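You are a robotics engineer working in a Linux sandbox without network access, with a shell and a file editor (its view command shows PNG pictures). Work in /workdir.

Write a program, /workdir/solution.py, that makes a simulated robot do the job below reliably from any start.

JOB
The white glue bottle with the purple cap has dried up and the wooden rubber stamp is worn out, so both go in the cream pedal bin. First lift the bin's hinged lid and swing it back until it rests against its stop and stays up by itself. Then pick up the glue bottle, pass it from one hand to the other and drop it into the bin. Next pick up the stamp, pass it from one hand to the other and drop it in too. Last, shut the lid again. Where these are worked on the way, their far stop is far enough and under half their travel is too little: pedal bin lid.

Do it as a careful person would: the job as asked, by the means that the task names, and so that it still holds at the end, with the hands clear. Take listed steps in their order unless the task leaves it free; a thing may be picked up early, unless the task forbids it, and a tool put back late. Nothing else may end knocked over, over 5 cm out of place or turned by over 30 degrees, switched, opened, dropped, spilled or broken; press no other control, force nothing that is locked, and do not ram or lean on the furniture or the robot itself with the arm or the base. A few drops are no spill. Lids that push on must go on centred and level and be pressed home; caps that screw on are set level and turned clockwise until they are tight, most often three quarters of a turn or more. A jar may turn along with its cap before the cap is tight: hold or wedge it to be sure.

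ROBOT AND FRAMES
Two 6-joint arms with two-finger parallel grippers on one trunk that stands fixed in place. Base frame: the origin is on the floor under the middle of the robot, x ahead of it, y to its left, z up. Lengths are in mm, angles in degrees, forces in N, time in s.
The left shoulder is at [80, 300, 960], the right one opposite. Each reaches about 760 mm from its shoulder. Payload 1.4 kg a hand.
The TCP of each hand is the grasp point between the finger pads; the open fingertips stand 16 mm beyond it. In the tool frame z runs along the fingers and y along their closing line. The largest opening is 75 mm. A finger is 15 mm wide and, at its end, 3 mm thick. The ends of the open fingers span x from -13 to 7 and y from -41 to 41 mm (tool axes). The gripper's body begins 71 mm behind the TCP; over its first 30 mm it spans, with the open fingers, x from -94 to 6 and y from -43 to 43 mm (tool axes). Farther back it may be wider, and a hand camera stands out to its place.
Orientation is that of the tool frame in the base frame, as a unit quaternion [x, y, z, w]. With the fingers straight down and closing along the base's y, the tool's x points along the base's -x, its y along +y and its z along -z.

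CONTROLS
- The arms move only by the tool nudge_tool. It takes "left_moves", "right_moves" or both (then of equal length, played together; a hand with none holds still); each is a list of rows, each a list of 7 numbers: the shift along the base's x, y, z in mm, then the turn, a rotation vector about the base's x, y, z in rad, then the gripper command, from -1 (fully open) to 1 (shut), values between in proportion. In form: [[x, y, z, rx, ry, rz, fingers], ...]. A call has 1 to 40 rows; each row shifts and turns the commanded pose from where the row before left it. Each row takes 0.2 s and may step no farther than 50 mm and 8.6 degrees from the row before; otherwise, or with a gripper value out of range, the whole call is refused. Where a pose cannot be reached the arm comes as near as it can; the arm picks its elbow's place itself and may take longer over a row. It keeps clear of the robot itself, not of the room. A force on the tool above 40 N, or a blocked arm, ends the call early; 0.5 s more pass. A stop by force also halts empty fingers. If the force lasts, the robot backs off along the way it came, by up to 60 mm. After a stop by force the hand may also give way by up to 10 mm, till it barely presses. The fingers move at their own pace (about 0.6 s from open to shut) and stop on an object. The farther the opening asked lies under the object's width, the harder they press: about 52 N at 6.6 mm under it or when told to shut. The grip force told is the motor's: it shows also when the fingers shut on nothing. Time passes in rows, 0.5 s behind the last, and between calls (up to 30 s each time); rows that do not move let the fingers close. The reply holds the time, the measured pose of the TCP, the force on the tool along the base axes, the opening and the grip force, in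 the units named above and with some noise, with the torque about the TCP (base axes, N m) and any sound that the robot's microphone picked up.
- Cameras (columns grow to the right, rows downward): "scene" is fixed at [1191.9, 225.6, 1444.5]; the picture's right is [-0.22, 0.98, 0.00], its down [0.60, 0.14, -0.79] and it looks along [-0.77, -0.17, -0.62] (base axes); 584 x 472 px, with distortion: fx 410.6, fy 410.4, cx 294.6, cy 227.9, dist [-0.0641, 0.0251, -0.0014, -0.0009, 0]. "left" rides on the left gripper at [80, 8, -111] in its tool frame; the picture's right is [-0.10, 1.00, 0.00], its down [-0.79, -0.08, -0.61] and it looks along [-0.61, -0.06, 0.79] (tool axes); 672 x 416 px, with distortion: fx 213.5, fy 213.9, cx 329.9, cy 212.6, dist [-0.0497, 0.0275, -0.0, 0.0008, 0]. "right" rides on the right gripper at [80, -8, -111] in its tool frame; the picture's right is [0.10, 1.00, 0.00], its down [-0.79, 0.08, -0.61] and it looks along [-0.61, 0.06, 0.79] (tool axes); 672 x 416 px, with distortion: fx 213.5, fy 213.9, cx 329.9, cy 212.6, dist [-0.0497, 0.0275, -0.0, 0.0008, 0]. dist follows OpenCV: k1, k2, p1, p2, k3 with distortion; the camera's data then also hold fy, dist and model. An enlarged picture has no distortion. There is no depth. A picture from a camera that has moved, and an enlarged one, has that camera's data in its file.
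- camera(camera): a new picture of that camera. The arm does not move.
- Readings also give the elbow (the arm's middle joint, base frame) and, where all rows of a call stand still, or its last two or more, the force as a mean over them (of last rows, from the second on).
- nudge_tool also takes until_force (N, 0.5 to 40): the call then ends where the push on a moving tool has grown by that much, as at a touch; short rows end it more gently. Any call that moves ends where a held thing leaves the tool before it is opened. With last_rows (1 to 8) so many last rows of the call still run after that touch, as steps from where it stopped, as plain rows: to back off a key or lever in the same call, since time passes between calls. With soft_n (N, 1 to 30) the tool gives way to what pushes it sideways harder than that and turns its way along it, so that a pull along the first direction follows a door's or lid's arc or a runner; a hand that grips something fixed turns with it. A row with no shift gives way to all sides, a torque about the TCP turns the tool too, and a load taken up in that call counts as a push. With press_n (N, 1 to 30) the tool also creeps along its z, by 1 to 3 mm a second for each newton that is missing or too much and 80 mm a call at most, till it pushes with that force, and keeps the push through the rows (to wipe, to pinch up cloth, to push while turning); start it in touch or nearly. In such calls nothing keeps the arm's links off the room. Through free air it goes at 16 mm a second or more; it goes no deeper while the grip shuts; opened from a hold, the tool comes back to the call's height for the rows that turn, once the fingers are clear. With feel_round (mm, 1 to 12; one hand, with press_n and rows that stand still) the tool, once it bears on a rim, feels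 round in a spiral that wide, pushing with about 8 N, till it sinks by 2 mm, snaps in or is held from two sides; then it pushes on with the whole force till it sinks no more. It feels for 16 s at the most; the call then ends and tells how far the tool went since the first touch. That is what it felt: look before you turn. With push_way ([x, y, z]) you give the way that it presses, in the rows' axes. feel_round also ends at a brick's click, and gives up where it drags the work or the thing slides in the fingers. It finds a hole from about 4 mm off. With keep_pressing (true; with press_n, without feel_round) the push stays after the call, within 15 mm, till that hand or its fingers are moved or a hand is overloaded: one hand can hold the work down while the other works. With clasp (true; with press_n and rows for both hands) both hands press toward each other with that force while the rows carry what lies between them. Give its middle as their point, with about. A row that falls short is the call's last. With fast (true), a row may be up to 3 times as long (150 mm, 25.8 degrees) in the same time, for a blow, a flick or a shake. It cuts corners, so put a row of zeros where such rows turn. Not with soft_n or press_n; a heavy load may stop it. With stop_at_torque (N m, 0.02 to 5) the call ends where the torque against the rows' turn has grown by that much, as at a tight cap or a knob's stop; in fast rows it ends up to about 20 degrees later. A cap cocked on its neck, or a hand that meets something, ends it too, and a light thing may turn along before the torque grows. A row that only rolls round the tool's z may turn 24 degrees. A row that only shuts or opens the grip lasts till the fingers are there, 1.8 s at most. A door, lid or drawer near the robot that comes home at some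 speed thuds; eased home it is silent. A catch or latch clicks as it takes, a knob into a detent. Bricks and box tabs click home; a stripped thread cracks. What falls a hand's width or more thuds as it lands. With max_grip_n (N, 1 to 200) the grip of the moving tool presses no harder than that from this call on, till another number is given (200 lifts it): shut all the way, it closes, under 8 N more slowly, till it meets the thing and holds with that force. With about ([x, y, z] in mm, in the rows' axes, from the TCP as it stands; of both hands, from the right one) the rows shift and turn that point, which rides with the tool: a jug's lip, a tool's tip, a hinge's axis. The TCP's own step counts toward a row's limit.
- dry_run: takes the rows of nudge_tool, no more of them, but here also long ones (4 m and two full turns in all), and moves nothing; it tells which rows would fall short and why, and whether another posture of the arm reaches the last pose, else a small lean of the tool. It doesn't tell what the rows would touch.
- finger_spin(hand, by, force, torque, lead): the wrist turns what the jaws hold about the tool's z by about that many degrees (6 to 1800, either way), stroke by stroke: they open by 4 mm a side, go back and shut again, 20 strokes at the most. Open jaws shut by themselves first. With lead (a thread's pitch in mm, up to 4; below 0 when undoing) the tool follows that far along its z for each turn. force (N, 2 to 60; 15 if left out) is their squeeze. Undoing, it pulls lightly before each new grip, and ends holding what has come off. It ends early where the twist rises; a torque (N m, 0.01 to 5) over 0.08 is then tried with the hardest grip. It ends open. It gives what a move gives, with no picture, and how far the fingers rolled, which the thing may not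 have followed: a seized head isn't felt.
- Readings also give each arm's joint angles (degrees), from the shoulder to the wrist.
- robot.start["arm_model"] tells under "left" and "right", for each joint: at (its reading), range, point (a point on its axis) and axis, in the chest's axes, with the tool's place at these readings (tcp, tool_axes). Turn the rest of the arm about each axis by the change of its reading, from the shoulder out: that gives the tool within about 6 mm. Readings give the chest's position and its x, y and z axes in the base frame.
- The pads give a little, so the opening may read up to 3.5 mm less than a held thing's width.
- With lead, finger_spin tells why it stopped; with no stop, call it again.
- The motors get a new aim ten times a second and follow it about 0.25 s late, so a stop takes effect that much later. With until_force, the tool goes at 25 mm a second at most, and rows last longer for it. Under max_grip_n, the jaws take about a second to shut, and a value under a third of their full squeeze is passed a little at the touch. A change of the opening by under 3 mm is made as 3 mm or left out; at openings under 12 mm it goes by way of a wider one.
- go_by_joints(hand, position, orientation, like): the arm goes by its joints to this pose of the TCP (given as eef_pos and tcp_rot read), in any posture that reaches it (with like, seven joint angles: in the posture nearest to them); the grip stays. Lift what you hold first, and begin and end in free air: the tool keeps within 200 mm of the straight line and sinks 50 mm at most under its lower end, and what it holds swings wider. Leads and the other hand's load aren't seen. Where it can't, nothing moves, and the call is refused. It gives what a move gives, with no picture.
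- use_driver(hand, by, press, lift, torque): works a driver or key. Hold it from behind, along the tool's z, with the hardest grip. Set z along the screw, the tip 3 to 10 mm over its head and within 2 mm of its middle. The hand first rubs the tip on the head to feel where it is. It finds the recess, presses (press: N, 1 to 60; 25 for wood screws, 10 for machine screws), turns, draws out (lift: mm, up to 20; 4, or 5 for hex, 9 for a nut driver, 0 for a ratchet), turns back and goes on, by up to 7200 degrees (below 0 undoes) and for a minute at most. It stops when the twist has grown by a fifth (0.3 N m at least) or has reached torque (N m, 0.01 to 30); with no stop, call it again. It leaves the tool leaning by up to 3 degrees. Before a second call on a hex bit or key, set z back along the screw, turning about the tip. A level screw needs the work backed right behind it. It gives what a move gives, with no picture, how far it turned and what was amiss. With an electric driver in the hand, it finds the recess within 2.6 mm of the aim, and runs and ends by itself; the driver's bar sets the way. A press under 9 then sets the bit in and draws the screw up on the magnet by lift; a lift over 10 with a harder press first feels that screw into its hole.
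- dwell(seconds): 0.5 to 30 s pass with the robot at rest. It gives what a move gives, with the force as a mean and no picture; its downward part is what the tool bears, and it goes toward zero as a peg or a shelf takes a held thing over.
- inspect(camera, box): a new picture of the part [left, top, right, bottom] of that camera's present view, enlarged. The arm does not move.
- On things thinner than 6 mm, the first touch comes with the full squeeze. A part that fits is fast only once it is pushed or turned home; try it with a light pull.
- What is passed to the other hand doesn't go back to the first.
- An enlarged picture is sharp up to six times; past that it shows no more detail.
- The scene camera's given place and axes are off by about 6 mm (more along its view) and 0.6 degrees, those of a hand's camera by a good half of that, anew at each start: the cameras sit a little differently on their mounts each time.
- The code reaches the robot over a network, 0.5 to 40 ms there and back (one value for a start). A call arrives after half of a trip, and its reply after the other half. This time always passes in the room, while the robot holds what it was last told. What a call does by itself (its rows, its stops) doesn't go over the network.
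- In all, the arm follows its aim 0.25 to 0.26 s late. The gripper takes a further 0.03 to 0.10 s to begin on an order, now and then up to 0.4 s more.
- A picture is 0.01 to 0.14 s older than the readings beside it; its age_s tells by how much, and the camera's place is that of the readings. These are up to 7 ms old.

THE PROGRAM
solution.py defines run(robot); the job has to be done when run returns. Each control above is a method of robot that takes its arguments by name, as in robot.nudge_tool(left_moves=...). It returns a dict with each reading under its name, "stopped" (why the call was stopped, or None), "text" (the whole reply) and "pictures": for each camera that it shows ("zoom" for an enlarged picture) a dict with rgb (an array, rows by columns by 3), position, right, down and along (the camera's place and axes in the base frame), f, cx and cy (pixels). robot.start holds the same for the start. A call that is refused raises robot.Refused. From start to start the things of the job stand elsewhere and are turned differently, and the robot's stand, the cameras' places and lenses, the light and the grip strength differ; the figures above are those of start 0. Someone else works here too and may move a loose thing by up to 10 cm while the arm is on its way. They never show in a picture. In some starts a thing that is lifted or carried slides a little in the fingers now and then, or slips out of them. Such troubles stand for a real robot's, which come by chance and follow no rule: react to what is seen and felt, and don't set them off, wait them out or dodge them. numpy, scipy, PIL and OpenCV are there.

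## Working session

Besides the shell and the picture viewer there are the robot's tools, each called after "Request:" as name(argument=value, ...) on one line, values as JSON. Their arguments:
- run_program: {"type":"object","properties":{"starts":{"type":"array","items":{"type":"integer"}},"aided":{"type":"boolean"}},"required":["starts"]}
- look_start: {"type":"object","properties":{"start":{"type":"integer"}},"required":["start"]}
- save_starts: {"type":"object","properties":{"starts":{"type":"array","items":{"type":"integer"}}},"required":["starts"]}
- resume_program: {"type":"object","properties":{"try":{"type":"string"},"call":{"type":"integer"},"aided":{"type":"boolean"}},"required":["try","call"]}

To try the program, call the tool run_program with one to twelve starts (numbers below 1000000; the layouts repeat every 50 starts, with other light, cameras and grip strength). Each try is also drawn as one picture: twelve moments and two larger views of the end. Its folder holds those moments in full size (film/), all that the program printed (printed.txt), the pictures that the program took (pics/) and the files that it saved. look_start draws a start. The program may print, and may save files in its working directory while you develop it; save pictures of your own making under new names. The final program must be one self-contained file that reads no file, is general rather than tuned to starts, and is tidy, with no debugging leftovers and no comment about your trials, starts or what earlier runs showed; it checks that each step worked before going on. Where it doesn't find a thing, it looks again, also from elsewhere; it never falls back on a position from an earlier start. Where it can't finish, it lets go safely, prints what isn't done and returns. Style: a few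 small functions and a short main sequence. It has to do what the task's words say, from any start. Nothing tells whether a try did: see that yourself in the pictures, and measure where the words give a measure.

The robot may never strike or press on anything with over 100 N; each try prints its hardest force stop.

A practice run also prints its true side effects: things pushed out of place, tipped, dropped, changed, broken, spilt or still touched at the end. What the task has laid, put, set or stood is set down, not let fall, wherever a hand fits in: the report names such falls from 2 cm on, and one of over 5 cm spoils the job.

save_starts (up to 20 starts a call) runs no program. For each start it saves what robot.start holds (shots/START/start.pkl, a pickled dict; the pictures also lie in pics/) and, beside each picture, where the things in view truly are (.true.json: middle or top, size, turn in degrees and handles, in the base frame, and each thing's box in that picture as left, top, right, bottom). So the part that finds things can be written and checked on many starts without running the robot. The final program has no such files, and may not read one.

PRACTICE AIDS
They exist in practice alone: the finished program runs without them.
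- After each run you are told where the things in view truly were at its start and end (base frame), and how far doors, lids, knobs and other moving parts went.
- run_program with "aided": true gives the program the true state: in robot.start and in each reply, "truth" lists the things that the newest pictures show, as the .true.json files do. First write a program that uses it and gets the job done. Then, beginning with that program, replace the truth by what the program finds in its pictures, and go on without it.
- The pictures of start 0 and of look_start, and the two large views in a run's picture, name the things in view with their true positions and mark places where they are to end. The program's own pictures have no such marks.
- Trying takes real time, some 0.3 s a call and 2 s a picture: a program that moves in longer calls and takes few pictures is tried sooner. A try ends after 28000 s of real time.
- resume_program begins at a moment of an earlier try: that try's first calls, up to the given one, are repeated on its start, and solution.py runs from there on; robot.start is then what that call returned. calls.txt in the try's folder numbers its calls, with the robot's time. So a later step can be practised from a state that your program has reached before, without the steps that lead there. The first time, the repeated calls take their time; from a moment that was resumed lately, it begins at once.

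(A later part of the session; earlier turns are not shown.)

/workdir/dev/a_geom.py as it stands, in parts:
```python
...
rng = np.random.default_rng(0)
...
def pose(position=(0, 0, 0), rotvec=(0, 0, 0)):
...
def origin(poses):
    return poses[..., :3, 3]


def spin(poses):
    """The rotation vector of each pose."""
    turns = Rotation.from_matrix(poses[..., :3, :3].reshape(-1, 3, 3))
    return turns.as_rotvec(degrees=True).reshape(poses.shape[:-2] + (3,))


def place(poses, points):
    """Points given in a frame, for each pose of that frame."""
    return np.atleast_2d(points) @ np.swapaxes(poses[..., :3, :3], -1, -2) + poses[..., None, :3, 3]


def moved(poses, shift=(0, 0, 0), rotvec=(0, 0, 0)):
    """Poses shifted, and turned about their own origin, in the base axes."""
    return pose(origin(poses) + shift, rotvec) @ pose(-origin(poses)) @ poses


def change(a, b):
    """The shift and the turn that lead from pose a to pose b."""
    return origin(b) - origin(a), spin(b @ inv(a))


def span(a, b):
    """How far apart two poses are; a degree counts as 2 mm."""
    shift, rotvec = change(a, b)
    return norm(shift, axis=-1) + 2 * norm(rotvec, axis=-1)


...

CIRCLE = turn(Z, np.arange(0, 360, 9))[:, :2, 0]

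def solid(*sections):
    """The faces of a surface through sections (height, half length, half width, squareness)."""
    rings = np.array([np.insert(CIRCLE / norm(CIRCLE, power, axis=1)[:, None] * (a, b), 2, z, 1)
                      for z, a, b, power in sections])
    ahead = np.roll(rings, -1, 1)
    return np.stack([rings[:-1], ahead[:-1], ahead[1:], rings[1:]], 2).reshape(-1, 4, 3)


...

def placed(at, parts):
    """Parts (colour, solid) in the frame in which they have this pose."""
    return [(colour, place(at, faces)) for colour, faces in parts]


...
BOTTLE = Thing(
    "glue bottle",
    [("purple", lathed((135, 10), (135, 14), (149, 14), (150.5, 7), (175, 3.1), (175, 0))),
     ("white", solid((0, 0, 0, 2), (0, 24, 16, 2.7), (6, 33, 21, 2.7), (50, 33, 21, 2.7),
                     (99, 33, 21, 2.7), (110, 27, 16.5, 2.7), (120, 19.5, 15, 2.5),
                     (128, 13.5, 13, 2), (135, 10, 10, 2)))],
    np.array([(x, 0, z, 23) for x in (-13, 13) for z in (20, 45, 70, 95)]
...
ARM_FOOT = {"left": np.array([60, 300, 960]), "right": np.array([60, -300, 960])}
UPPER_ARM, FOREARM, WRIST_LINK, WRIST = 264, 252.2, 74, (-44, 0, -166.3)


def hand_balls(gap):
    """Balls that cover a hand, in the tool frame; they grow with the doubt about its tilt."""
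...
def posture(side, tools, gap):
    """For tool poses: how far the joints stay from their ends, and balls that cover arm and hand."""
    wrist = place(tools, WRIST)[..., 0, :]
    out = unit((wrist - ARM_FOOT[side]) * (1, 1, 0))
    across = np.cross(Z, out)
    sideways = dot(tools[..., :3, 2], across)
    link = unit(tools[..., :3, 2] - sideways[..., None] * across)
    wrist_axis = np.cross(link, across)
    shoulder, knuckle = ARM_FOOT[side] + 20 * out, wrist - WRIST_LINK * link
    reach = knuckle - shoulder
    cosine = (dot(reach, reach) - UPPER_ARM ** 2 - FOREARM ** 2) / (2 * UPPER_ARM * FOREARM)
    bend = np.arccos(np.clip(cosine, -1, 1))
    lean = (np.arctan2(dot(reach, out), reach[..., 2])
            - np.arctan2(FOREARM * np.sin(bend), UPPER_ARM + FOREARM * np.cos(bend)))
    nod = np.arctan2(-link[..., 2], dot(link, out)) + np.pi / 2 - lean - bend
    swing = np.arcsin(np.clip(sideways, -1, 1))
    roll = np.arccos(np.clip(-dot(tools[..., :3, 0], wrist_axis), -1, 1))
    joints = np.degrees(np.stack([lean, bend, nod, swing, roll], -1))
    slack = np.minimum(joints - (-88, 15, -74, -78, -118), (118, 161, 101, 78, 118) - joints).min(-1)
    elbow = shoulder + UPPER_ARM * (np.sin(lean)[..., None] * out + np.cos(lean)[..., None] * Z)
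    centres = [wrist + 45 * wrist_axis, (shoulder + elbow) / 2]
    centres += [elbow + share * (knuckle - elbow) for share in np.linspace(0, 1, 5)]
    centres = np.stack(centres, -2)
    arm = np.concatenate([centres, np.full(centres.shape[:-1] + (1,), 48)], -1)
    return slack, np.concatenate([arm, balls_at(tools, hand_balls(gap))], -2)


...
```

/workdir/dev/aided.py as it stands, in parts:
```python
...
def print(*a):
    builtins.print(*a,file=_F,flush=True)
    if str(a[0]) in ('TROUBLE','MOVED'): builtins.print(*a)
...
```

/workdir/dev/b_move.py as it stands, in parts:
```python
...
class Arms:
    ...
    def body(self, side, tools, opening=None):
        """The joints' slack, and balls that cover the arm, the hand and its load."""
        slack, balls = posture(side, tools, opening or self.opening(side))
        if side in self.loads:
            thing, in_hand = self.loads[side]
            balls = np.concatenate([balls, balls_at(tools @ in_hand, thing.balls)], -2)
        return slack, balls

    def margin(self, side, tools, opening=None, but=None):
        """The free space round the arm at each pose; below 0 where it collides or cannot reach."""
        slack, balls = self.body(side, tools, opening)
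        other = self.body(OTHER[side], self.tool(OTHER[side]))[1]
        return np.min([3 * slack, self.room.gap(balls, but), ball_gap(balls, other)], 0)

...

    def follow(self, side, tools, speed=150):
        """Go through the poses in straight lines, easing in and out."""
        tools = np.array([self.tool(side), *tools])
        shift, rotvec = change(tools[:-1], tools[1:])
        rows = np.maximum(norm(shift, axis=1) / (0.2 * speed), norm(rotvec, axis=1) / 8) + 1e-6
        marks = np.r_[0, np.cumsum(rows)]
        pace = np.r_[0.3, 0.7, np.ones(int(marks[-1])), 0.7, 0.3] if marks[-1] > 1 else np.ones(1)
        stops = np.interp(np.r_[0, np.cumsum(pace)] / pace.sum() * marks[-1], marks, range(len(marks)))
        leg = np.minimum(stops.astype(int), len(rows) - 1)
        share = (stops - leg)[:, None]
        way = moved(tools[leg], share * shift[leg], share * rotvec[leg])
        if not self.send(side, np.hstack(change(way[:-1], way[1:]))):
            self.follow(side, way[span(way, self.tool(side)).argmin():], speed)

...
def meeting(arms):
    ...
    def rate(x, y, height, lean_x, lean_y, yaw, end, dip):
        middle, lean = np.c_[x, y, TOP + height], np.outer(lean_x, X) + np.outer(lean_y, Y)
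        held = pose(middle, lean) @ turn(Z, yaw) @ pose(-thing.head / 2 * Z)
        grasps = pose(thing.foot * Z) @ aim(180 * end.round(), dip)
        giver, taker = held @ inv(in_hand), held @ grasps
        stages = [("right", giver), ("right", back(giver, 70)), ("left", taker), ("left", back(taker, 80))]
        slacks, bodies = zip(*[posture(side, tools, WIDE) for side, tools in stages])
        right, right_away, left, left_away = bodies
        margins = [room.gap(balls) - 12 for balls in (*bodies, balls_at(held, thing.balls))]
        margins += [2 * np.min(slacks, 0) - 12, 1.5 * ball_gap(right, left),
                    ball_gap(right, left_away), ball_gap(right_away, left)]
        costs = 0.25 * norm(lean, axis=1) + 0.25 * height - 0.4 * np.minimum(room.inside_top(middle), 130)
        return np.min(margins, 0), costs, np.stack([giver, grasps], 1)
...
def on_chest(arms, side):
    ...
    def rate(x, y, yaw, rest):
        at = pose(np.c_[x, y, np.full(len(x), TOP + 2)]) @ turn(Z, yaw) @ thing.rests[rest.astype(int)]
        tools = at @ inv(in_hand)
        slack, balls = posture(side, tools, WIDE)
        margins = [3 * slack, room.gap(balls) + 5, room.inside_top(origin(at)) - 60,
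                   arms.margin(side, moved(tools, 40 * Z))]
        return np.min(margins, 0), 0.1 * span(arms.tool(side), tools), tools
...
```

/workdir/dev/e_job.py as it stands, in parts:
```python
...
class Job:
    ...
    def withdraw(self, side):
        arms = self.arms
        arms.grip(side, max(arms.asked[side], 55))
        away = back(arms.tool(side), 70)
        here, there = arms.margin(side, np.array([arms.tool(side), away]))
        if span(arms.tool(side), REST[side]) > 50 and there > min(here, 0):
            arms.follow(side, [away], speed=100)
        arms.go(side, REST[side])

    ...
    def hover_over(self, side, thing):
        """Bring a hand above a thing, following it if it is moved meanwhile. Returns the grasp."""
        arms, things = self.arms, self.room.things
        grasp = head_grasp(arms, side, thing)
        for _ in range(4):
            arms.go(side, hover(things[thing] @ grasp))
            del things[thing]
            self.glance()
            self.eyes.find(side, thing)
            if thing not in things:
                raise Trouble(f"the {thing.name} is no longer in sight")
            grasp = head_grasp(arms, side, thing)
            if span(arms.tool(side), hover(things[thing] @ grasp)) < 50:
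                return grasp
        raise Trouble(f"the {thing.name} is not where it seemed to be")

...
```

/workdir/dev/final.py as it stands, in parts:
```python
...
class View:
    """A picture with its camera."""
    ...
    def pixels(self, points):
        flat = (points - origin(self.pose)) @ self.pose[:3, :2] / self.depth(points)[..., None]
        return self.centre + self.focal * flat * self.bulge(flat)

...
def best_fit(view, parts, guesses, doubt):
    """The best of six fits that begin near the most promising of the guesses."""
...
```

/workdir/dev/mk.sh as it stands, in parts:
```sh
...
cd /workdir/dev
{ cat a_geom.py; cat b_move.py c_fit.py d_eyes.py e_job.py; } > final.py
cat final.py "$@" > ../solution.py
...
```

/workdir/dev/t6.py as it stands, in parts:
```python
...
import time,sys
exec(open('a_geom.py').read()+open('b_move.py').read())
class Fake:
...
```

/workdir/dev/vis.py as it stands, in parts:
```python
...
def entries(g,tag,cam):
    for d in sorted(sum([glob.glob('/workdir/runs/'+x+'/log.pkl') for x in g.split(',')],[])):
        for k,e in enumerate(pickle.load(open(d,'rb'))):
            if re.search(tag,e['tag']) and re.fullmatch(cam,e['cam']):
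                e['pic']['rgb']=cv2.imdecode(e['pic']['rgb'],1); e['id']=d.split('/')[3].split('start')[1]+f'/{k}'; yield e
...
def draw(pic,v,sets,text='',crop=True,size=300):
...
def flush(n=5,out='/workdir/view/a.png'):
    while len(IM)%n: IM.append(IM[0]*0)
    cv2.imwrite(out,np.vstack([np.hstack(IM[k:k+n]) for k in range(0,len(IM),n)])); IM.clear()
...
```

```bash
cd /workdir/dev && cat > ed.py <<'E'
def sub(f,a,b):
    s=open(f).read(); assert s.count(a)==1,(f,a,s.count(a)); open(f,'w').write(s.replace(a,b))
E
python3 - <<'E'
from ed import sub
sub('a_geom.py','''    joints = np.degrees(np.stack([lean, bend, nod, swing, roll], -1))
    slack = np.minimum(joints - (-88, 15, -74, -78, -118), (118, 161, 101, 78, 118) - joints).min(-1)
''','''    joints = np.degrees(np.stack([lean, bend, nod, swing, roll], -1))
    to_ends = np.minimum(joints - JOINT_ENDS[0], JOINT_ENDS[1] - joints).min(-1)
    slack = np.minimum(3 * to_ends, LONGEST_REACH - norm(reach, axis=-1))
''')
sub('a_geom.py','''(-44, 0, -166.3)
''','''(-44, 0, -166.3)
JOINT_ENDS = np.array([(-88, 15, -74, -78, -118), (118, 161, 101, 78, 118)])
LONGEST_REACH = 500                 # of upper arm and forearm, short of the stretched elbow
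''')
sub('a_geom.py','how far the joints stay from their ends, and balls that cover arm and hand','how far they lie within reach, and balls that cover arm and hand')
sub('b_move.py','np.min([3 * slack,','np.min([slack,')
sub('b_move.py','[3 * slack, room','[slack, room')
sub('b_move.py','2 * np.min(slacks, 0) - 12','0.7 * np.min(slacks, 0) - 12')
sub('b_move.py',"The joints' slack, and","The slack in reach, and")
sub('e_job.py',"speed=15","speed=10")
E
(OMP_NUM_THREADS=1 python3 t6.py 0 1 2 3 4 5 6 7 8 9 > /tmp/a.txt &  OMP_NUM_THREADS=1 python3 t6.py 10 11 12 13 14 15 16 17 18 19 > /tmp/b.txt; wait); cat /tmp/a.txt /tmp/b.txt | tr -s ' ' | tr -d '.'
```

```text
0 pick [ 2 70] 440 meet [ 558 -146 784] in [116] tilt 410 [45 60] [-40 15] -40 gap 370 drop [-22 10 -16] [-41 61] rows 13 25 5
 pick [ 2 61] 320 meet [ 596 -131 821] in [159] tilt 860 [60 27] [-17 8] -40 gap 280 drop [-4 -7 -1] [ 9 58] rows 17 31 9
1 pick [ 4 44] 370 meet [515 -79 826] in [132] tilt 710 [75 64] [-35 30] -160 gap 450 drop [-16 20 -5] [-63 54] rows 17 29 4
 pick [ 3 70] 430 meet [ 512 -104 796] in [136] tilt 510 [74 41] [-50 24] -200 gap 180 drop [-16 12 -41] [-52 77] rows 10 28 8
2 pick [ 1 44] 370 meet [ 556 -153 808] in [133] tilt 110 [44 44] [-28 6] -30 gap 180 drop [-25 6 -17] [-27 62] rows 8 34 5
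 pick [-1 70] 430 meet [514 -88 874] in [87] tilt 450 [72 39] [-22 6] -160 gap 180 drop [-27 13 -22] [-25 64] rows 10 25 9
3 pick [-2 59] 240 meet [ 510 -124 795] in [135] tilt 160 [15 64] [-41 12] -10 gap 250 drop [-23 7 -18] [-35 63] rows 8 26 5
 pick [-1 59] 320 meet [ 501 -102 843] in [122] tilt 390 [64 29] [-37 10] -150 gap 140 drop [-17 12 -40] [-46 77] rows 12 32 9
4 pick [ 5 62] 400 meet [ 460 -129 764] in [142] tilt 360 [59 74] [-12 24] 40 gap 170 drop [-24 1 -23] [-20 66] rows 11 33 6
 pick [-1 70] 270 meet [ 436 -137 836] in [115] tilt 460 [87 53] [-31 18] -200 gap 210 drop [-22 19 -49] [-37 82] rows 13 27 11
5 pick [ 2 70] 610 meet [ 459 -188 766] in [131] tilt 340 [71 42] [-44 24] -20 gap 140 drop [-18 17 -19] [-53 63] rows 10 29 5
 pick [-2 70] 430 meet [ 455 -212 831] in [123] tilt 620 [72 45] [-40 23] -170 gap 200 drop [-11 24 -48] [-66 81] rows 14 37 9
6 pick [ 2 60] 390 meet [ 555 -189 845] in [114] tilt 180 [42 43] [-48 3] -30 gap 150 drop [-21 11 -17] [-29 62] rows 8 28 6
 pick [-1 70] 430 meet [ 573 -174 871] in [137] tilt 800 [70 29] [-20 1] -70 gap 290 drop [ -5 -10 5] [ 1 56] rows 17 27 11
7 pick [ 2 70] 540 meet [ 519 -166 770] in [135] tilt 320 [56 47] [-52 22] -10 gap 120 drop [-17 18 -19] [-63 63] rows 8 29 7
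 pick [-1 70] 430 meet [ 516 -178 800] in [138] tilt 480 [71 37] [-47 23] -160 gap 160 drop [-15 7 -38] [-47 76] rows 10 30 12
8 pick [ 8 68] 400 meet [535 -91 771] in [144] tilt 450 [61 64] [-39 21] -30 gap 250 drop [-17 19 -17] [-60 62] rows 16 32 8
 pick [ 2 70] 430 meet [ 517 -170 817] in [134] tilt 370 [68 72] [-62 15] -150 gap 190 drop [-10 7 -39] [-54 76] rows 16 32 13
9 pick [ 1 44] 370 meet [549 -35 786] in [145] tilt 520 [36 62] [-13 11] -110 gap 240 drop [-26 3 -7] [-31 56] rows 12 30 10
 pick [ 3 70] 430 meet [ 505 -191 802] in [128] tilt 500 [73 34] [-55 23] -220 gap 200 drop [-14 7 -37] [-53 75] rows 10 33 15
10 pick [ 3 70] 390 meet [ 505 -131 771] in [163] tilt 410 [68 68] [-56 23] -60 gap 280 drop [-18 16 -14] [-62 61] rows 17 38 6
 pick [14 70] 250 meet [ 472 -185 801] in [135] tilt 660 [81 43] [-58 27] -220 gap 190 drop [ 4 25 -47] [-70 81] rows 21 33 11
11 pick [ 6 57] 390 meet [ 504 -118 766] in [141] tilt 350 [65 45] [-30 27] -30 gap 180 drop [-24 8 -17] [-36 62] rows 8 29 5
 pick [-1 69] 320 meet [ 510 -159 831] in [129] tilt 410 [66 68] [-42 7] -170 gap 190 drop [-17 3 -33] [-38 74] rows 15 31 9
12 pick [ 3 70] 1010 meet [ 464 -224 777] in [135] tilt 210 [30 74] [-50 21] 30 gap 240 drop [-21 14 -23] [-49 66] rows 9 35 5
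 pick [ 0 70] 430 meet [ 467 -234 876] in [132] tilt 340 [68 36] [-54 3] -160 gap 150 drop [ -4 12 -43] [-69 78] rows 12 28 9
13 pick [ 2 70] 900 meet [ 511 -217 814] in [124] tilt 180 [60 52] [-40 6] -10 gap 140 drop [-23 6 -18] [-32 63] rows 10 31 5
 pick [-1 70] 430 meet [ 461 -176 843] in [86] tilt 310 [65 64] [-52 10] -190 gap 200 drop [-20 12 -38] [-38 75] rows 9 28 10
14 pick [ 2 70] 770 meet [ 450 -112 763] in [120] tilt 300 [47 64] [-45 28] 60 gap 190 drop [-21 14 -26] [-46 67] rows 9 34 6
 pick [ 2 70] 430 meet [454 -84 791] in [133] tilt 510 [90 34] [-33 29] -160 gap 150 drop [-10 9 -43] [-46 78] rows 11 57 12
15 pick [ 3 70] 870 meet [533 -69 794] in [149] tilt 320 [51 51] [-26 13] 00 gap 230 drop [-18 16 -20] [-49 64] rows 9 27 6
 pick [ 3 70] 430 meet [ 521 -174 783] in [137] tilt 550 [84 55] [-49 25] -140 gap 150 drop [ -6 20 -42] [-51 78] rows 18 27 10
16 pick [ 8 61] 400 meet [ 450 -163 782] in [130] tilt 280 [71 43] [-50 23] -30 gap 170 drop [-20 11 -15] [-53 62] rows 12 26 8
 pick [ 3 70] 380 meet [ 456 -211 789] in [129] tilt 460 [75 57] [-58 28] -150 gap 200 drop [-10 22 -46] [-68 80] rows 11 38 14
17 pick [65 48] 250 meet [527 -56 772] in [116] tilt 570 [55 46] [-16 19] -160 gap 300 drop [-27 3 -4] [-31 54] rows 16 25 7
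 pick [-1 70] 430 meet [ 530 -190 813] in [101] tilt 510 [65 45] [-48 16] -230 gap 210 drop [-23 18 -18] [-42 61] rows 10 33 12
18 pick [ 5 69] 400 meet [470 -80 766] in [148] tilt 400 [69 46] [-30 24] -30 gap 210 drop [-22 13 -17] [-46 62] rows 8 28 6
 pick [ 1 70] 430 meet [ 465 -171 778] in [139] tilt 480 [81 31] [-44 32] -100 gap 110 drop [ -6 16 -45] [-68 79] rows 11 31 13
19 pick [98 59] 250 meet [ 554 -177 810] in [129] tilt 850 [61 35] [-29 13] 130 gap 260 drop [39 -6 33] [11 46] rows 20 32 10
 pick [-0 70] 430 meet [ 454 -156 803] in [81] tilt 610 [83 30] [-45 32] -230 gap 190 drop [-21 8 -37] [-34 75] rows 11 24 18
```

```bash
cd /workdir/dev && cat > v8.py <<'E'
exec(open('vis.py').read())
what=sys.argv[1]; R={}; r2=np.random.default_rng(1); n=0
for e in entries('010*,009*','close_in left.*'+what,'leftz'):
    n+=1
    if n%2==0: continue
    f=e['fits'][0]; v=View(e['pic'],e['err']); ref=f['at']
    for k in range(2):
        g=moved(ref,r2.normal(0,17,3),r2.normal(0,4,3))
        for name,sc in (('1',1),('1.7',(1.7,1.7,1.7,1.3,1.3,1))):
            s,at=best_fit(v,f['parts'],[g],np.multiply(f['doubt'],sc)); d=norm(change(ref,at)[0])
            R.setdefault(name,[]).append((d,s))
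            if d>10: print(e['id'],name,change(ref,g)[0],round(d),round(s,2),round(f['score'],2))
for k,x in R.items(): x=np.array(x); print(what,k,len(x),(x[:,0]>10).sum(),np.median(x[:,0]),x[:,1].mean())
E
(OMP_NUM_THREADS=1 python3 v8.py bottle > /tmp/a.txt &  OMP_NUM_THREADS=1 python3 v8.py stamp > /tmp/b.txt; wait); cat /tmp/a.txt /tmp/b.txt
```

```text
52/31 1 [-46.1 -32.1  -3.0] 42 0.27 0.47
52/31 1.7 [-46.1 -32.1  -3.0] 42 0.26 0.47
52/31 1 [ 36.0 -18.9  -6.4] 41 0.46 0.47
52/31 1.7 [ 36.0 -18.9  -6.4] 46 0.46 0.47
55/28 1.7 [ -8.7 -28.0   2.8] 52 0.44 0.43
55/28 1.7 [ -1.2 -16.1  -1.7] 42 0.44 0.43
18/51 1.7 [-1.9 -7.6 13.2] 31 0.43 0.46
53/40 1.7 [ 15.0  11.6 -10.9] 17 0.55 0.55
53/40 1 [14.9  4.4 -1.6] 14 0.56 0.55
53/40 1.7 [14.9  4.4 -1.6] 17 0.57 0.55
54/36 1.7 [ -2.4   0.6 -24.2] 39 0.55 0.53
54/36 1.7 [-2.1 11.4 20.7] 42 0.55 0.53
57/33 1 [ 29.8  -1.9 -11.7] 33 0.32 0.44
58/50 1 [ 25.9 -25.9 -41.9] 39 0.47 0.56
61/33 1 [-10.7   3.9  11.9] 14 0.43 0.44
61/33 1.7 [-10.7   3.9  11.9] 23 0.42 0.44
62/38 1 [-28.4  14.1  -9.8] 14 0.55 0.55
65/42 1 [ 16.4 -46.1   0.7] 43 0.54 0.53
65/42 1.7 [ 16.4 -46.1   0.7] 44 0.54 0.53
65/42 1 [  9.3 -18.1  31.1] 34 0.52 0.53
65/42 1.7 [  9.3 -18.1  31.1] 48 0.53 0.53
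66/44 1 [-11.4  -0.4 -21.5] 12 0.36 0.41
66/44 1 [  8.5 -11.0  -4.1] 11 0.42 0.41
66/44 1.7 [  8.5 -11.0  -4.1] 11 0.42 0.41
bottle 1 36 11 3.383177471805001 0.49796442411096287
bottle 1.7 36 13 3.575135834890737 0.5044935771481387
52/47 1 [-46.1 -32.1  -3.0] 94 0.17 0.71
stamp 1 36 1 2.3501559358439796 0.6249709098144023
stamp 1.7 36 0 1.279297915070054 0.6413538672924101
```

```bash
cd /workdir/dev && cat > v9.py <<'E'
exec(open('vis.py').read())
for e in entries('010*,009*','close_in left.*bottle','leftz'):
    if e['id'] not in '52/31 55/28 18/51 54/36 65/42 61/33 66/44 53/40'.split(): continue
    f=e['fits'][0]; v=View(e['pic'],e['err']); ref=f['at']; g=f['guesses'][0]
    F=[best_fit(v,f['parts'],[moved(ref,rng.normal(0,15,3))],np.multiply(f['doubt'],1.7)) for _ in range(4)]
    s,at=max([x for x in F if x[0]>f['score']-.04] or F,key=lambda x:span(ref,x[1]))
    A=f['parts'][0][1].reshape(-1,3); B=BOTTLE.parts[0][1].reshape(-1,3); M=np.linalg.lstsq(np.c_[B,np.ones(len(B))],np.c_[A,np.ones(len(A))],rcond=None)[0].T
    print(e['id'],'alt in tool',origin(inv(ref)@at),spin(inv(ref)@at),'in thing',origin(inv(ref@M)@at@M@pose(142*Z))-142*Z,spin(inv(ref@M)@at@M),'guess',origin(inv(ref)@g),spin(inv(ref)@g))
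    draw(e['pic'],v,[(f['parts'],ref,G),(f['parts'],at,RED)],e['id']+' %.2f %.2f'%(f['score'],s),size=380)
flush(4)
E
OMP_NUM_THREADS=1 python3 v9.py
```

```text
52/31 alt in tool [-0.1 -0.5  1.4] [ 3.6 -0.9 -0.3] in thing [-0.2 -0.1  0.2] [-0.2 -0.9 -3.6] guess [-4.9  3.9 -0.7] [-5.5 -0.5  0.7]
55/28 alt in tool [-25.8   0.0  33.6] [ 2.5 -8.1  0.9] in thing [19.8 -1.2 24.9] [ 0.9 -8.1 -2.5] guess [26.4  4.3  8.5] [ 1.8  2.1 -0.6]
18/51 alt in tool [-0.3 -0.5  2.8] [-2.2 -1.7 -0.2] in thing [-0.0 -0.0  0.4] [-0.3 -1.7  2.2] guess [19.5  3.9  6.1] [5.9 3.1 1.8]
53/40 alt in tool [-10.3   0.6  16.2] [ 4.9 -3.4  1.0] in thing [-10.5   0.7   9.9] [-0.9  3.4 -4.9] guess [ 10.7  -9.6 -25.2] [ 1.3 -2.8 -1.9]
54/36 alt in tool [-25.7   0.2  38.8] [-3.2 -6.1  0.9] in thing [26.2 -1.0 28.5] [ 0.6 -6.1  3.3] guess [22.8  5.2 -7.6] [ 1.0  7.2 -1.5]
61/33 alt in tool [-16.6  -0.0  27.1] [ 3.2 -3.6 -0.7] in thing [18.4  0.6 20.0] [-0.3 -3.6 -3.3] guess [ 12.0  -0.1 -36.4] [-8.3 -3.4  4.3]
65/42 alt in tool [-27.3  -2.2  29.9] [11.5 -1.5 -1.3] in thing [26.5 -0.5 28.4] [ -0.8  -1.5 -11.6] guess [ 5.2 -4.7 -1.9] [-0.8  0.1 -2.1]
66/44 alt in tool [-0.2 -1.5 11.6] [10.3 -7.8  0.0] in thing [-1.5 -0.1 -0.8] [ -0.1  -7.8 -10.3] guess [  2.1   3.8 -17.3] [3.3 1.2 5.6]
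```

View /workdir/view/a.png

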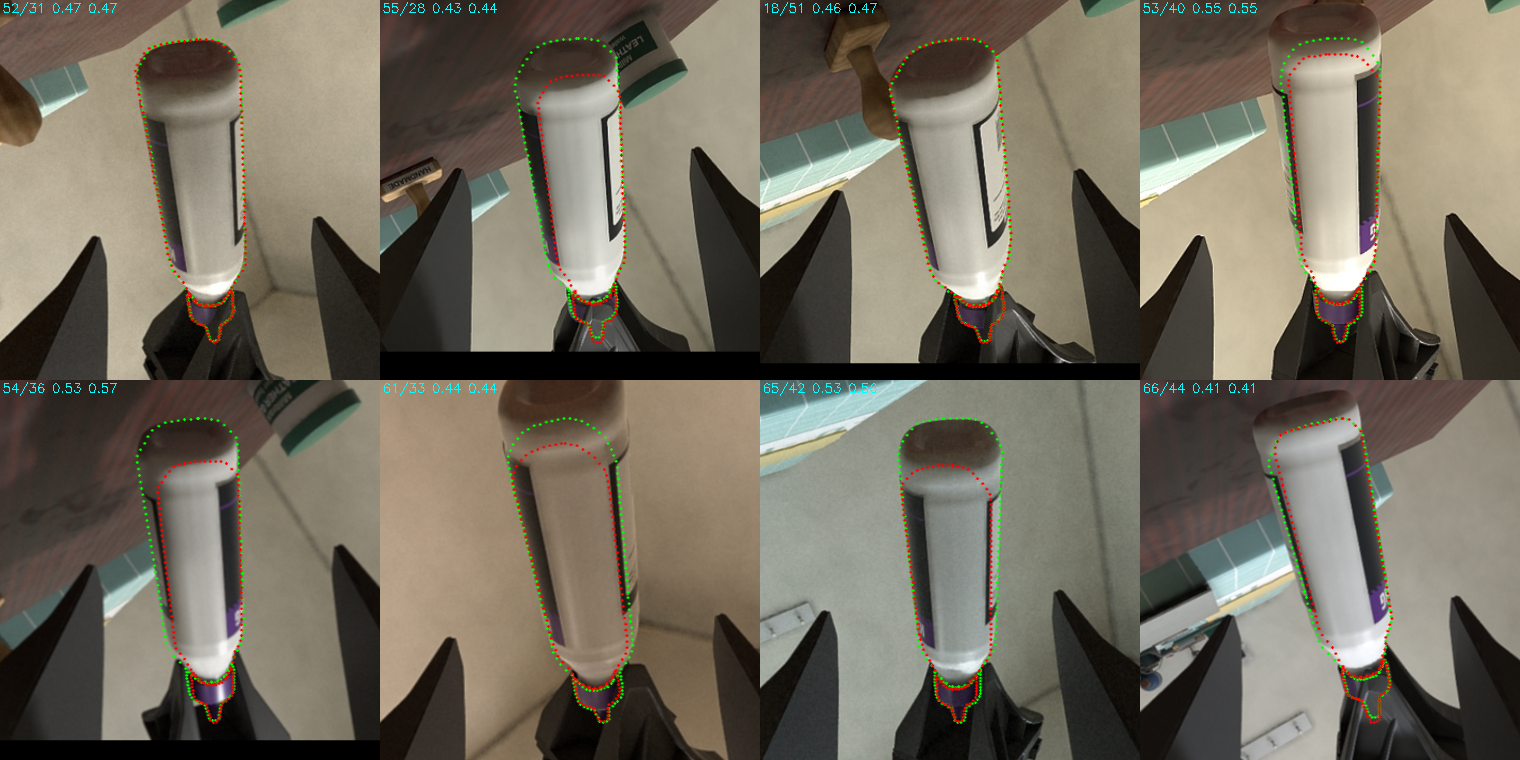

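```bash
cd /workdir/dev && cat > v10.py <<'E'
exec(open('vis.py').read())
rows=[]
for e in entries('010*,009*','close_in left.*bottle','leftz'):
    if e['id'] not in '52/31 55/28 18/51 54/36 65/42'.split(): continue
    f=e['fits'][0]; v=View(e['pic'],e['err']); ref=f['at']
    A=f['parts'][0][1].reshape(-1,3); B=BOTTLE.parts[0][1].reshape(-1,3); M=np.linalg.lstsq(np.c_[B,np.ones(len(B))],np.c_[A,np.ones(len(A))],rcond=None)[0].T
    at=ref@M; eye=place(inv(at),origin(v.pose))[0]; a=np.radians(np.arange(-90,90,.6)+180*(eye[0]<0)); c=np.c_[np.cos(a),np.sin(a)]; c=c/norm(c,2.7,axis=1)[:,None]*(33,21)
    P=np.array([np.c_[c,np.full(len(c),z)] for z in np.arange(0,110,1/3)])
    im=cv2.remap(e['pic']['rgb'][:,:,::-1].copy(),np.float32(v.pixels(place(at,P))),None,1)
    for z in range(0,110,10): cv2.line(im,(140,3*z),(160,3*z),(0,0,255))
    for d in (-54,-45,-36,-27,27,36,45,54): x=int((d+90)/.6); cv2.line(im,(x,0),(x,60),(0,255,0))
    rows.append(im)
cv2.imwrite('/workdir/view/a.png',np.hstack(rows))
E
OMP_NUM_THREADS=1 python3 v10.py
```

```text
(no output)
```

View /workdir/view/a.png

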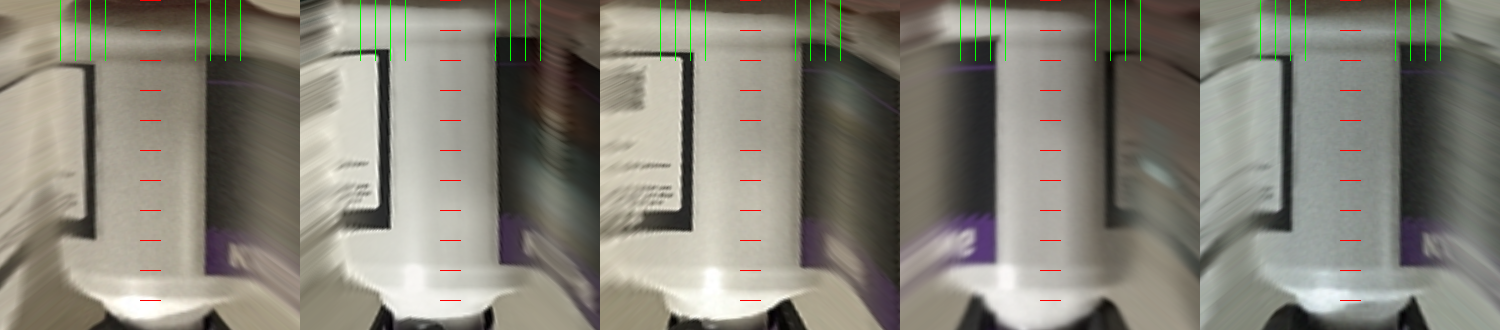

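```bash
cd /workdir/dev && cp a_geom.py old/a_geom_010.py && python3 - <<'E'
from ed import sub
sub('a_geom.py','np.arange(0, 360, 9))[:, :2, 0]','np.arange(0, 360, 7.5))[:, :2, 0]')
sub('a_geom.py','''def placed(at, parts):''','''def labelled(faces, bottom, top, half_length):
    """The parts of a white body with a dark label on each of its long sides."""
    x, _, z = faces.mean(1).T
    label = (np.abs(x) < half_length) & (bottom < z) & (z < top)
    return [("white", faces[~label]), ("dark", faces[label])]


def placed(at, parts):''')
sub('a_geom.py','''     ("white", solid((0, 0, 0, 2), (0, 24, 16, 2.7), (6, 33, 21, 2.7), (50, 33, 21, 2.7),
                     (99, 33, 21, 2.7), (110, 27, 16.5, 2.7), (120, 19.5, 15, 2.5),
                     (128, 13.5, 13, 2), (135, 10, 10, 2)))],''','''     *labelled(solid((0, 0, 0, 2), (0, 24, 16, 2.7), *[(z, 33, 21, 2.7) for z in (6, 16, 50, 83, 99)],
                     (110, 27, 16.5, 2.7), (120, 19.5, 15, 2.5), (128, 13.5, 13, 2), (135, 10, 10, 2)),
               bottom=16, top=83, half_length=30.5)],''')
E
cat >> vis.py <<'E'
def frame(parts,model):
    """pose of the model in the frame of logged parts"""
    key=lambda F,n:F.reshape(-1,n,4,3)[:,::n//4,0].reshape(-1,3)
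    A=parts[0][1]; B=model[0][1]; A=key(A,len(A)*48//len(B)); B=key(B,48)
    return np.linalg.lstsq(np.c_[B,np.ones(len(B))],np.c_[A,np.ones(len(A))],rcond=None)[0].T
E
cat > v9.py <<'E'
exec(open('vis.py').read())
n=0
for e in entries('010*,009*','close_in left.*bottle','leftz'):
    n+=1
    if n%2!=int(sys.argv[1]): continue
    f=e['fits'][0]; v=View(e['pic'],e['err']); ref=f['at']; g=f['guesses'][0]; M=frame(f['parts'],BOTTLE.parts); parts=placed(M,BOTTLE.parts)
    F=[best_fit(v,parts,[moved(g,rng.normal(0,8*(k>0),3))],np.multiply(f['doubt'],(1.6,1.6,1.6,1.3,1.3,1))) for k in range(5)]
    s,at=max(F,key=lambda x:x[0]); w=max(F,key=lambda x:span(at,x[1]))
    print(e['id'],'guess',origin(inv(at)@g),'old',origin(inv(at)@ref),*['%.2f/%d'%(a,norm(change(at,b)[0])) for a,b in F])
    draw(e['pic'],v,[(parts,w[1],RED),(parts,at,G)],e['id']+' %.2f %.2f'%(s,w[0]),size=260)
flush(6,'/workdir/view/%s.png'%'ba'[int(sys.argv[1])])
E
(OMP_NUM_THREADS=1 python3 v9.py 1 > /tmp/a.txt &  OMP_NUM_THREADS=1 python3 v9.py 0 > /tmp/b.txt; wait); cat /tmp/a.txt; echo; cat /tmp/b.txt
```

```text
50/50 guess [-3.5  4.0 -1.9] old [-0.8  0.5  3.8] 0.50/0 0.50/2 0.50/0 0.49/3 0.50/1
51/31 guess [21.9 13.6  6.6] old [ 0.3  0.5 -2.1] 0.54/0 0.55/0 0.55/0 0.55/0 0.54/0
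52/31 guess [-4.7  4.4  0.7] old [0.2 0.5 1.6] 0.49/0 0.49/0 0.48/0 0.50/0 0.49/0
55/28 guess [24.6  5.5  8.9] old [-1.6  0.5  0.2] 0.49/0 0.49/4 0.49/3 0.49/2 0.49/2
56/31 guess [ -8.6   1.0 -16.1] old [-0.7 -0.3 -2.5] 0.56/0 0.55/1 0.55/0 0.55/0 0.55/1
63/39 guess [5.0 1.0 4.0] old [-1.6  0.6  0.9] 0.49/1 0.49/2 0.49/1 0.49/0 0.48/1
18/51 guess [19.8  5.0  5.5] old [ 0.4  0.7 -0.5] 0.52/0 0.52/0 0.52/0 0.52/1 0.52/0
53/40 guess [ -7.1  -8.1 -11.7] old [-17.4   0.1  14.2] 0.55/2 0.55/0 0.55/0 0.54/1 0.53/2
54/36 guess [22.5  5.7 -8.1] old [-0.3  0.4 -0.4] 0.56/0 0.56/0 0.56/1 0.56/0 0.56/0
57/33 guess [24.8  2.6 -0.6] old [-0.2 -0.3 -2.3] 0.53/0 0.53/1 0.53/2 0.54/0 0.53/0
58/50 guess [25.4 -0.7 12.3] old [0.0 0.5 1.1] 0.55/1 0.55/0 0.55/0 0.55/0 0.55/0
59/46 guess [52.1 -3.5 -1.2] old [ 0.7  0.2 -5.5] 0.45/1 0.47/1 0.47/0 0.48/0 0.48/0
60/45 guess [ 0.3  5.8 -2.1] old [-0.2  0.2 -2.9] 0.55/0 0.55/0 0.55/1 0.55/1 0.55/0
61/33 guess [-14.8   0.3 -11.6] old [-27.1  -3.1  24.6] 0.48/1 0.47/0 0.47/0 0.48/0 0.48/0
62/38 guess [ 8.2  5.8 -5.5] old [-10.5  -1.8   2.9] 0.56/0 0.54/9 0.54/8 0.55/1 0.53/11
64/42 guess [23.5 -6.5  8.0] old [ 0.1 -0.8  1.6] 0.56/2 0.57/0 0.56/0 0.57/0 0.57/2
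65/42 guess [ 5.2 -4.8 -5.2] old [ 0.0 -0.1 -3.4] 0.53/0 0.53/0 0.53/0 0.52/0 0.53/0
66/44 guess [ -8.8   2.8 -12.5] old [-9.7 -0.3  5.1] 0.48/0 0.48/2 0.48/0 0.48/0 0.48/0

50/52 guess [ 2.3  2.7 -1.7] old [-0.8  1.1  0.3] 0.49/2 0.49/0 0.49/3 0.49/3 0.50/0
51/33 guess [-0.6 -2.9 -1.5] old [ 1.0 -0.3 -1.7] 0.56/0 0.56/0 0.57/0 0.57/0 0.56/0
52/33 guess [0.4 0.3 3.7] old [0.1 0.1 1.6] 0.51/0 0.51/0 0.50/0 0.49/1 0.51/0
55/30 guess [-0.6 -0.3 -1.7] old [-0.5  1.0  4.1] 0.43/5 0.43/7 0.49/0 0.43/7 0.43/6
56/33 guess [ 1.6 -1.1 -7.0] old [ 1.0 -0.4 -2.0] 0.48/0 0.48/0 0.48/0 0.48/0 0.47/0
63/41 guess [-0.0 -0.1 -3.1] old [-0.5  1.4 -2.2] 0.50/2 0.49/0 0.50/0 0.48/0 0.45/2
18/53 guess [ 0.6  3.2 -1.6] old [ 0.1  0.9 -0.9] 0.50/0 0.53/0 0.52/1 0.51/1 0.52/1
53/42 guess [-1.4 -2.8 11.0] old [-4.6 -1.3  5.7] 0.56/0 0.55/0 0.55/0 0.56/0 0.56/0
54/38 guess [-2.6 -1.7 -2.1] old [-0.1 -0.2 -0.3] 0.59/0 0.59/1 0.59/0 0.59/0 0.59/0
57/35 guess [ 0.5  3.1 -2.2] old [ 0.0 -0.3 -2.8] 0.56/0 0.56/0 0.56/0 0.56/0 0.56/0
58/52 guess [-0.8  2.4 -1.1] old [-0.9  1.1 -1.5] 0.53/0 0.51/4 0.50/4 0.51/4 0.50/5
59/48 guess [-0.4  0.4 -3.4] old [ 0.1 -0.1 -2.6] 0.53/0 0.53/0 0.53/0 0.53/0 0.53/0
60/47 guess [ 1.5  0.3 -4.7] old [ 0.6 -0.1 -5.3] 0.52/0 0.52/0 0.52/0 0.51/0 0.51/0
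61/35 guess [-22.5  -1.1  25.5] old [-34.2  -6.3  35.2] 0.42/24 0.43/28 0.37/24 0.45/0 0.43/24
62/40 guess [-6.0 -4.8  6.8] old [-6.0 -1.3  8.7] 0.59/0 0.58/0 0.60/0 0.59/0 0.59/0
64/44 guess [ 0.5  0.3 -5.5] old [ 0.2  0.1 -4.0] 0.51/0 0.52/0 0.51/1 0.51/1 0.52/0
65/44 guess [1.1 2.0 0.3] old [0.1 0.1 2.5] 0.52/2 0.53/0 0.52/3 0.53/0 0.52/3
66/46 guess [-11.4   1.1  14.0] old [-26.2   2.5  22.2] 0.56/0 0.56/0 0.56/0 0.55/0 0.56/0
```

View /workdir/view/a.png

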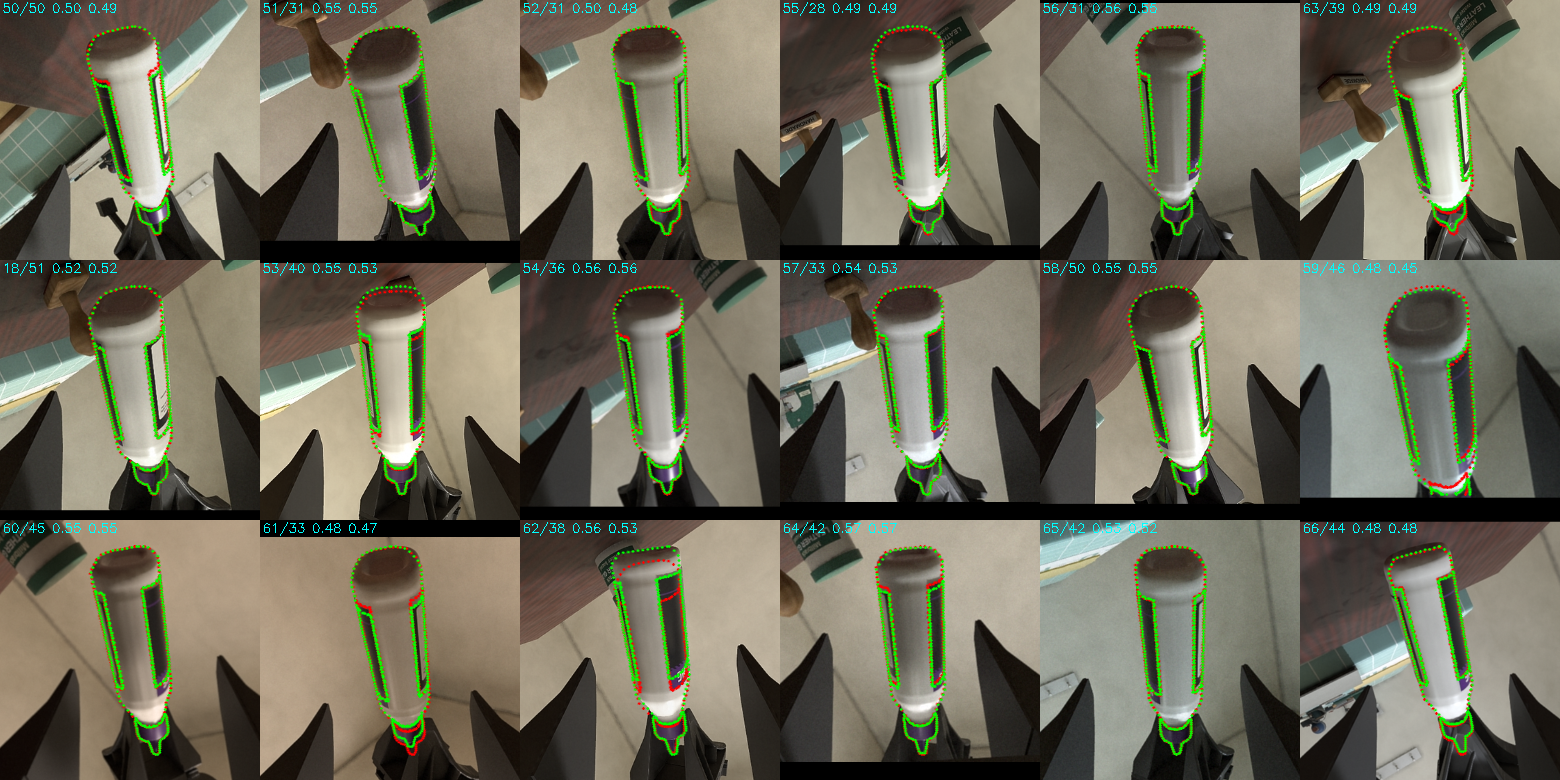

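```bash
cd /workdir/dev && cat > v11.py <<'E'
exec(open('vis.py').read())
R={}
for e in entries(sys.argv[1],'bottle','rightz|scenez'):
    t=e['tag']
    if not e['fits'] or e['fits'][0]['parts'][0][0]!='purple': continue
    kind='look' if 'look_in' in t else 'close' if 'close_in' in t else 'find'+e['cam']
    f=e['fits'][0]; v=View(e['pic'],e['err']); M=frame(f['parts'],BOTTLE.parts); parts=placed(M,BOTTLE.parts)
    s,at=best_fit(v,parts,f['guesses'],f['doubt']); T=e['truth']['glue bottle']
    row=[]
    for sc,a in ((f['score'],f['at']),(s,at)):
        a=a@M; err=norm(place(a,87.5*Z)[0]-T['centre']); row+=[sc,err,abs((np.degrees(np.arctan2(a[1,0],a[0,0]))-T['yaw']+90)%180-90)]
    R.setdefault((kind,bool(min(row[1],row[4])<35)),[]).append(row+[norm(place(at@M,142*Z)-place(f['at']@M,142*Z))])
np.set_printoptions(precision=2)
for k,x in sorted(R.items()): x=np.array(x); print(k,len(x),'med',np.median(x,0),'min',x.min(0)[[0,3]],'max',x.max(0))
E
(OMP_NUM_THREADS=1 python3 v11.py '010*t5?,010*t18,009*t63' > /tmp/a.txt &  OMP_NUM_THREADS=1 python3 v11.py '010*t6?,009*t5?' > /tmp/b.txt; wait); cat /tmp/a.txt; echo; cat /tmp/b.txt
```

```text
('close', True) 14 med [0.75 8.72 1.48 0.64 8.16 3.69 2.25] min [0.70 0.60] max [ 0.81 12.43  5.42  0.70 11.69  5.58  4.20]
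('findrightz', True) 7 med [0.76 9.45 3.04 0.65 8.65 3.59 3.04] min [0.72 0.60] max [ 0.79 10.36  6.32  0.70 11.14  6.26  6.94]
('findscenez', False) 12 med [  0.30 201.62  35.53   0.24 188.83  34.85  14.17] min [0.24 0.19] max [  0.34 237.49  57.02   0.29 255.31  88.32  33.62]
('findscenez', True) 22 med [ 0.61  9.90  2.82  0.51 10.53  2.11  1.85] min [0.31 0.29] max [  0.77 215.32  66.44   0.69  20.14  47.14 191.56]
('look', True) 7 med [0.72 9.27 0.57 0.61 8.62 3.21 1.88] min [0.70 0.58] max [ 0.76 11.73  6.90  0.67 12.30  6.10  4.76]

('close', True) 22 med [0.76 5.52 2.30 0.66 5.12 1.64 2.55] min [0.68 0.59] max [ 0.81 11.88  7.01  0.73 12.09  7.33  4.63]
('findrightz', True) 11 med [0.74 5.98 2.25 0.65 5.94 1.35 2.52] min [0.66 0.59] max [ 0.77 12.16 12.54  0.71 12.17  6.73  5.48]
('findscenez', False) 3 med [  0.29 138.63   4.97   0.24 147.29  61.23  25.85] min [0.28 0.24] max [  0.30 169.37  72.63   0.25 157.59  63.17  28.56]
('findscenez', True) 21 med [ 0.72 10.35  2.32  0.65 11.82  2.22  3.02] min [0.29 0.16] max [ 0.76 29.40 18.51  0.68 23.09 53.24 20.96]
('look', True) 11 med [0.72 3.95 1.20 0.58 3.51 1.75 2.48] min [0.67 0.56] max [0.76 9.26 4.65 0.68 8.66 8.99 6.85]
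```

```bash
cd /workdir/dev && cat > v12.py <<'E'
exec(open('vis.py').read())
R={}
for e in entries('010*',sys.argv[1],'rightz|leftz'):
    t=e['tag']
    if not e['fits']: continue
    kind=re.search('(look_in|close_in|drop_in).*',t)[0]
    f=e['fits'][0]; v=View(e['pic'],e['err'])
    row=[]
    for sc in (1,(1.6,1.6,1.6,1.3,1.3,1)):
        s,at=best_fit(v,f['parts'],f['guesses'],np.multiply(f['doubt'],sc)); row+=[s-f['score'],norm(change(at,f['at'])[0])]
    R.setdefault(kind,[]).append(row)
np.set_printoptions(precision=2)
for k,x in sorted(R.items()): x=np.array(x); print(k,len(x),'med',np.median(x,0),'min',x.min(0)[[0,2]],'max',x.max(0))
E
(OMP_NUM_THREADS=1 python3 v12.py 'close_in.*lid|drop_in' > /tmp/a.txt &  OMP_NUM_THREADS=1 python3 v12.py 'close_in.*stamp|stamp look_in' > /tmp/b.txt; wait); cat /tmp/a.txt; cat /tmp/b.txt; grep -h "TRUEINTOOL [gs]" ../runs/010*/dbg.txt | cut -c12- | paste - - - -
```

```text
close_in left 20 lid 48 med [0.00 1.41 0.00 1.33] min [-0.02 -0.01] max [ 0.02  7.27  0.01 22.82]
drop_in_bin glue bottle 12 med [-0.00  1.39  0.00  2.83] min [-0.02 -0.01] max [0.02 7.93 0.00 7.15]
drop_in_bin stamp 12 med [-0.00  0.95  0.00  1.32] min [-0.02 -0.04] max [0.03 5.05 0.06 5.56]
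close_in left 55 stamp 24 med [0.00 0.74 0.00 0.82] min [-0.01 -0.01] max [0.02 2.33 0.02 4.13]
close_in right 10 stamp 26 med [-0.00  0.52  0.00  0.68] min [-0.04 -0.03] max [0.01 2.37 0.01 2.12]
look_in_hand right 12 med [0.00 1.11 0.00 0.98] min [-0.01 -0.01] max [0.04 2.17 0.05 2.04]
glue bottle [14.6  1.7 46.3]	glue bottle [-27.7   2.2  10. ]	stamp [ 4.9 -0.4 18.2]	stamp [-13.1  -1.2  14.3]
glue bottle [23.9  5.4 45.5]	glue bottle [-35.1  -8.  -24.8]	stamp [ 7.2 -0.8 17.9]	stamp [-41.6  -5.6  -3.7]
glue bottle [18.7  8.1 41.9]	glue bottle [-26.4   2.9   7.9]	stamp [ 3.8 -6.1 18.3]	stamp [-9.  -2.5 13.8]
glue bottle [16.9  2.6 44.8]	glue bottle [-23.6   4.4   7.3]	stamp [ 7.  -1.7 15.2]	stamp [-7.3 -0.3 14.3]
glue bottle [22.8 -7.9 51.6]	glue bottle [-21.3  -7.3  11.9]	stamp [10.4 -3.9 24.9]	stamp [-3.6 -0.4  7.2]
glue bottle [25.2  5.1 34.7]	glue bottle [ 0.5 -2.9 16.4]	stamp [ 5.1  2.1 16.7]	stamp [13.8  0.7 13.6]
glue bottle [18.9 -2.7 46. ]	glue bottle [-43.3   1.6  -3.8]	stamp [ 6.5 -4.2 19.5]	stamp [-22.2  -0.1   2.9]
glue bottle [27.5 -7.7 46.5]	glue bottle [-19.4  -0.8 -34.5]	stamp [12.4 -0.6 17.5]	stamp [-35.5  -0.3  -2.9]
glue bottle [16.8 -4.  50.5]	glue bottle [-18.6   1.   -7.8]	stamp [10.6  0.2 20.2]	stamp [-12.   -1.6   9.1]
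glue bottle [15.5  4.9 43.9]	glue bottle [-25.2  -0.5   5.7]	stamp [ 4.9  2.7 15.7]	stamp [-6.7 -2.8 17.8]
glue bottle [19.8  0.5 49.3]	glue bottle [-38.8  -1.3  -3.6]	stamp [ 9.2 -2.  16.4]	stamp [-19.3  -3.6   7.6]
glue bottle [20.4 -0.3 45.9]	glue bottle [-23.5  -4.1 -23.4]	stamp [ 7.2 -1.  21.7]	stamp [-36.   -6.9   2.4]
```

```bash
cd /workdir/dev && cat > mv.py <<'E'
import pickle,glob,sys,numpy as np
for d in sorted(glob.glob('/workdir/runs/%s/log.pkl'%sys.argv[1])):
    L=pickle.load(open(d,'rb'))
    for n,k in (('glue bottle','glue bottle'),('rubber stamp','stamp'),('glue jar','xx')):
        p0=None
        for i,e in enumerate(L):
            if 'pass_over '+k in e.get('tag',''): break
            if n not in e.get('truth',{}): continue
            p=np.array(e['truth'][n]['centre'])
            if p0 is not None and np.linalg.norm(p-p0)>3: print(d.split('/')[3],n,i,e['tag'],p0,p)
            p0=p
E
python3 mv.py '0[01][089]*'; grep -A12 "pick_up right glue" ../runs/010_start18/dbg.txt | head -0; grep -B1 -A8 "TRUEINTOOL glue" ../runs/010_start18/dbg.txt | head -12 | cut -c1-150
```

```text
      72 right 1 t 91.7 [537.1, -142.6, 850.5] F [2.4, 0.4, -2.1] gap 55.0 59.0 0.2  
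TRUEINTOOL glue bottle [14.6  1.7 46.3]
      73 right 2 t 93.3 [536.7, -143.0, 854.1] F [3.5, 1.6, -0.7] gap 55.0 29.5 52.6  
      74 right 6 t 95.1 [532.1, -145.2, 884.8] F [0.2, 0.8, -5.2] gap 55.0 29.3 52.1  
  pass_over glue bottle
   look_in_hand right
FIT 49 look_in_hand right 0.72 12/25 [ 5.9  0.6 -1.6] [-1.3  0.9  1.6] 0.8
      77 right 8 t 99.5 [467.4, -259.3, 903.4] F [4.8, -0.7, -3.4] gap 55.0 29.3 51.8  
      78 left 2 t 100.6 [329.3, 380.7, 1011.0] F [-0.7, -0.4, -1.2] gap 74.9 29.3 0.1  
      79 left 26 t 107.3 [414.6, -153.3, 854.0] F [-2.9, 4.0, 1.7] gap 74.9 29.3 0.0  
--
      85 left 9 t 113.0 [456.4, -217.5, 836.5] F [-4.5, 5.4, 1.8] gap 74.9 29.3 0.0  
```

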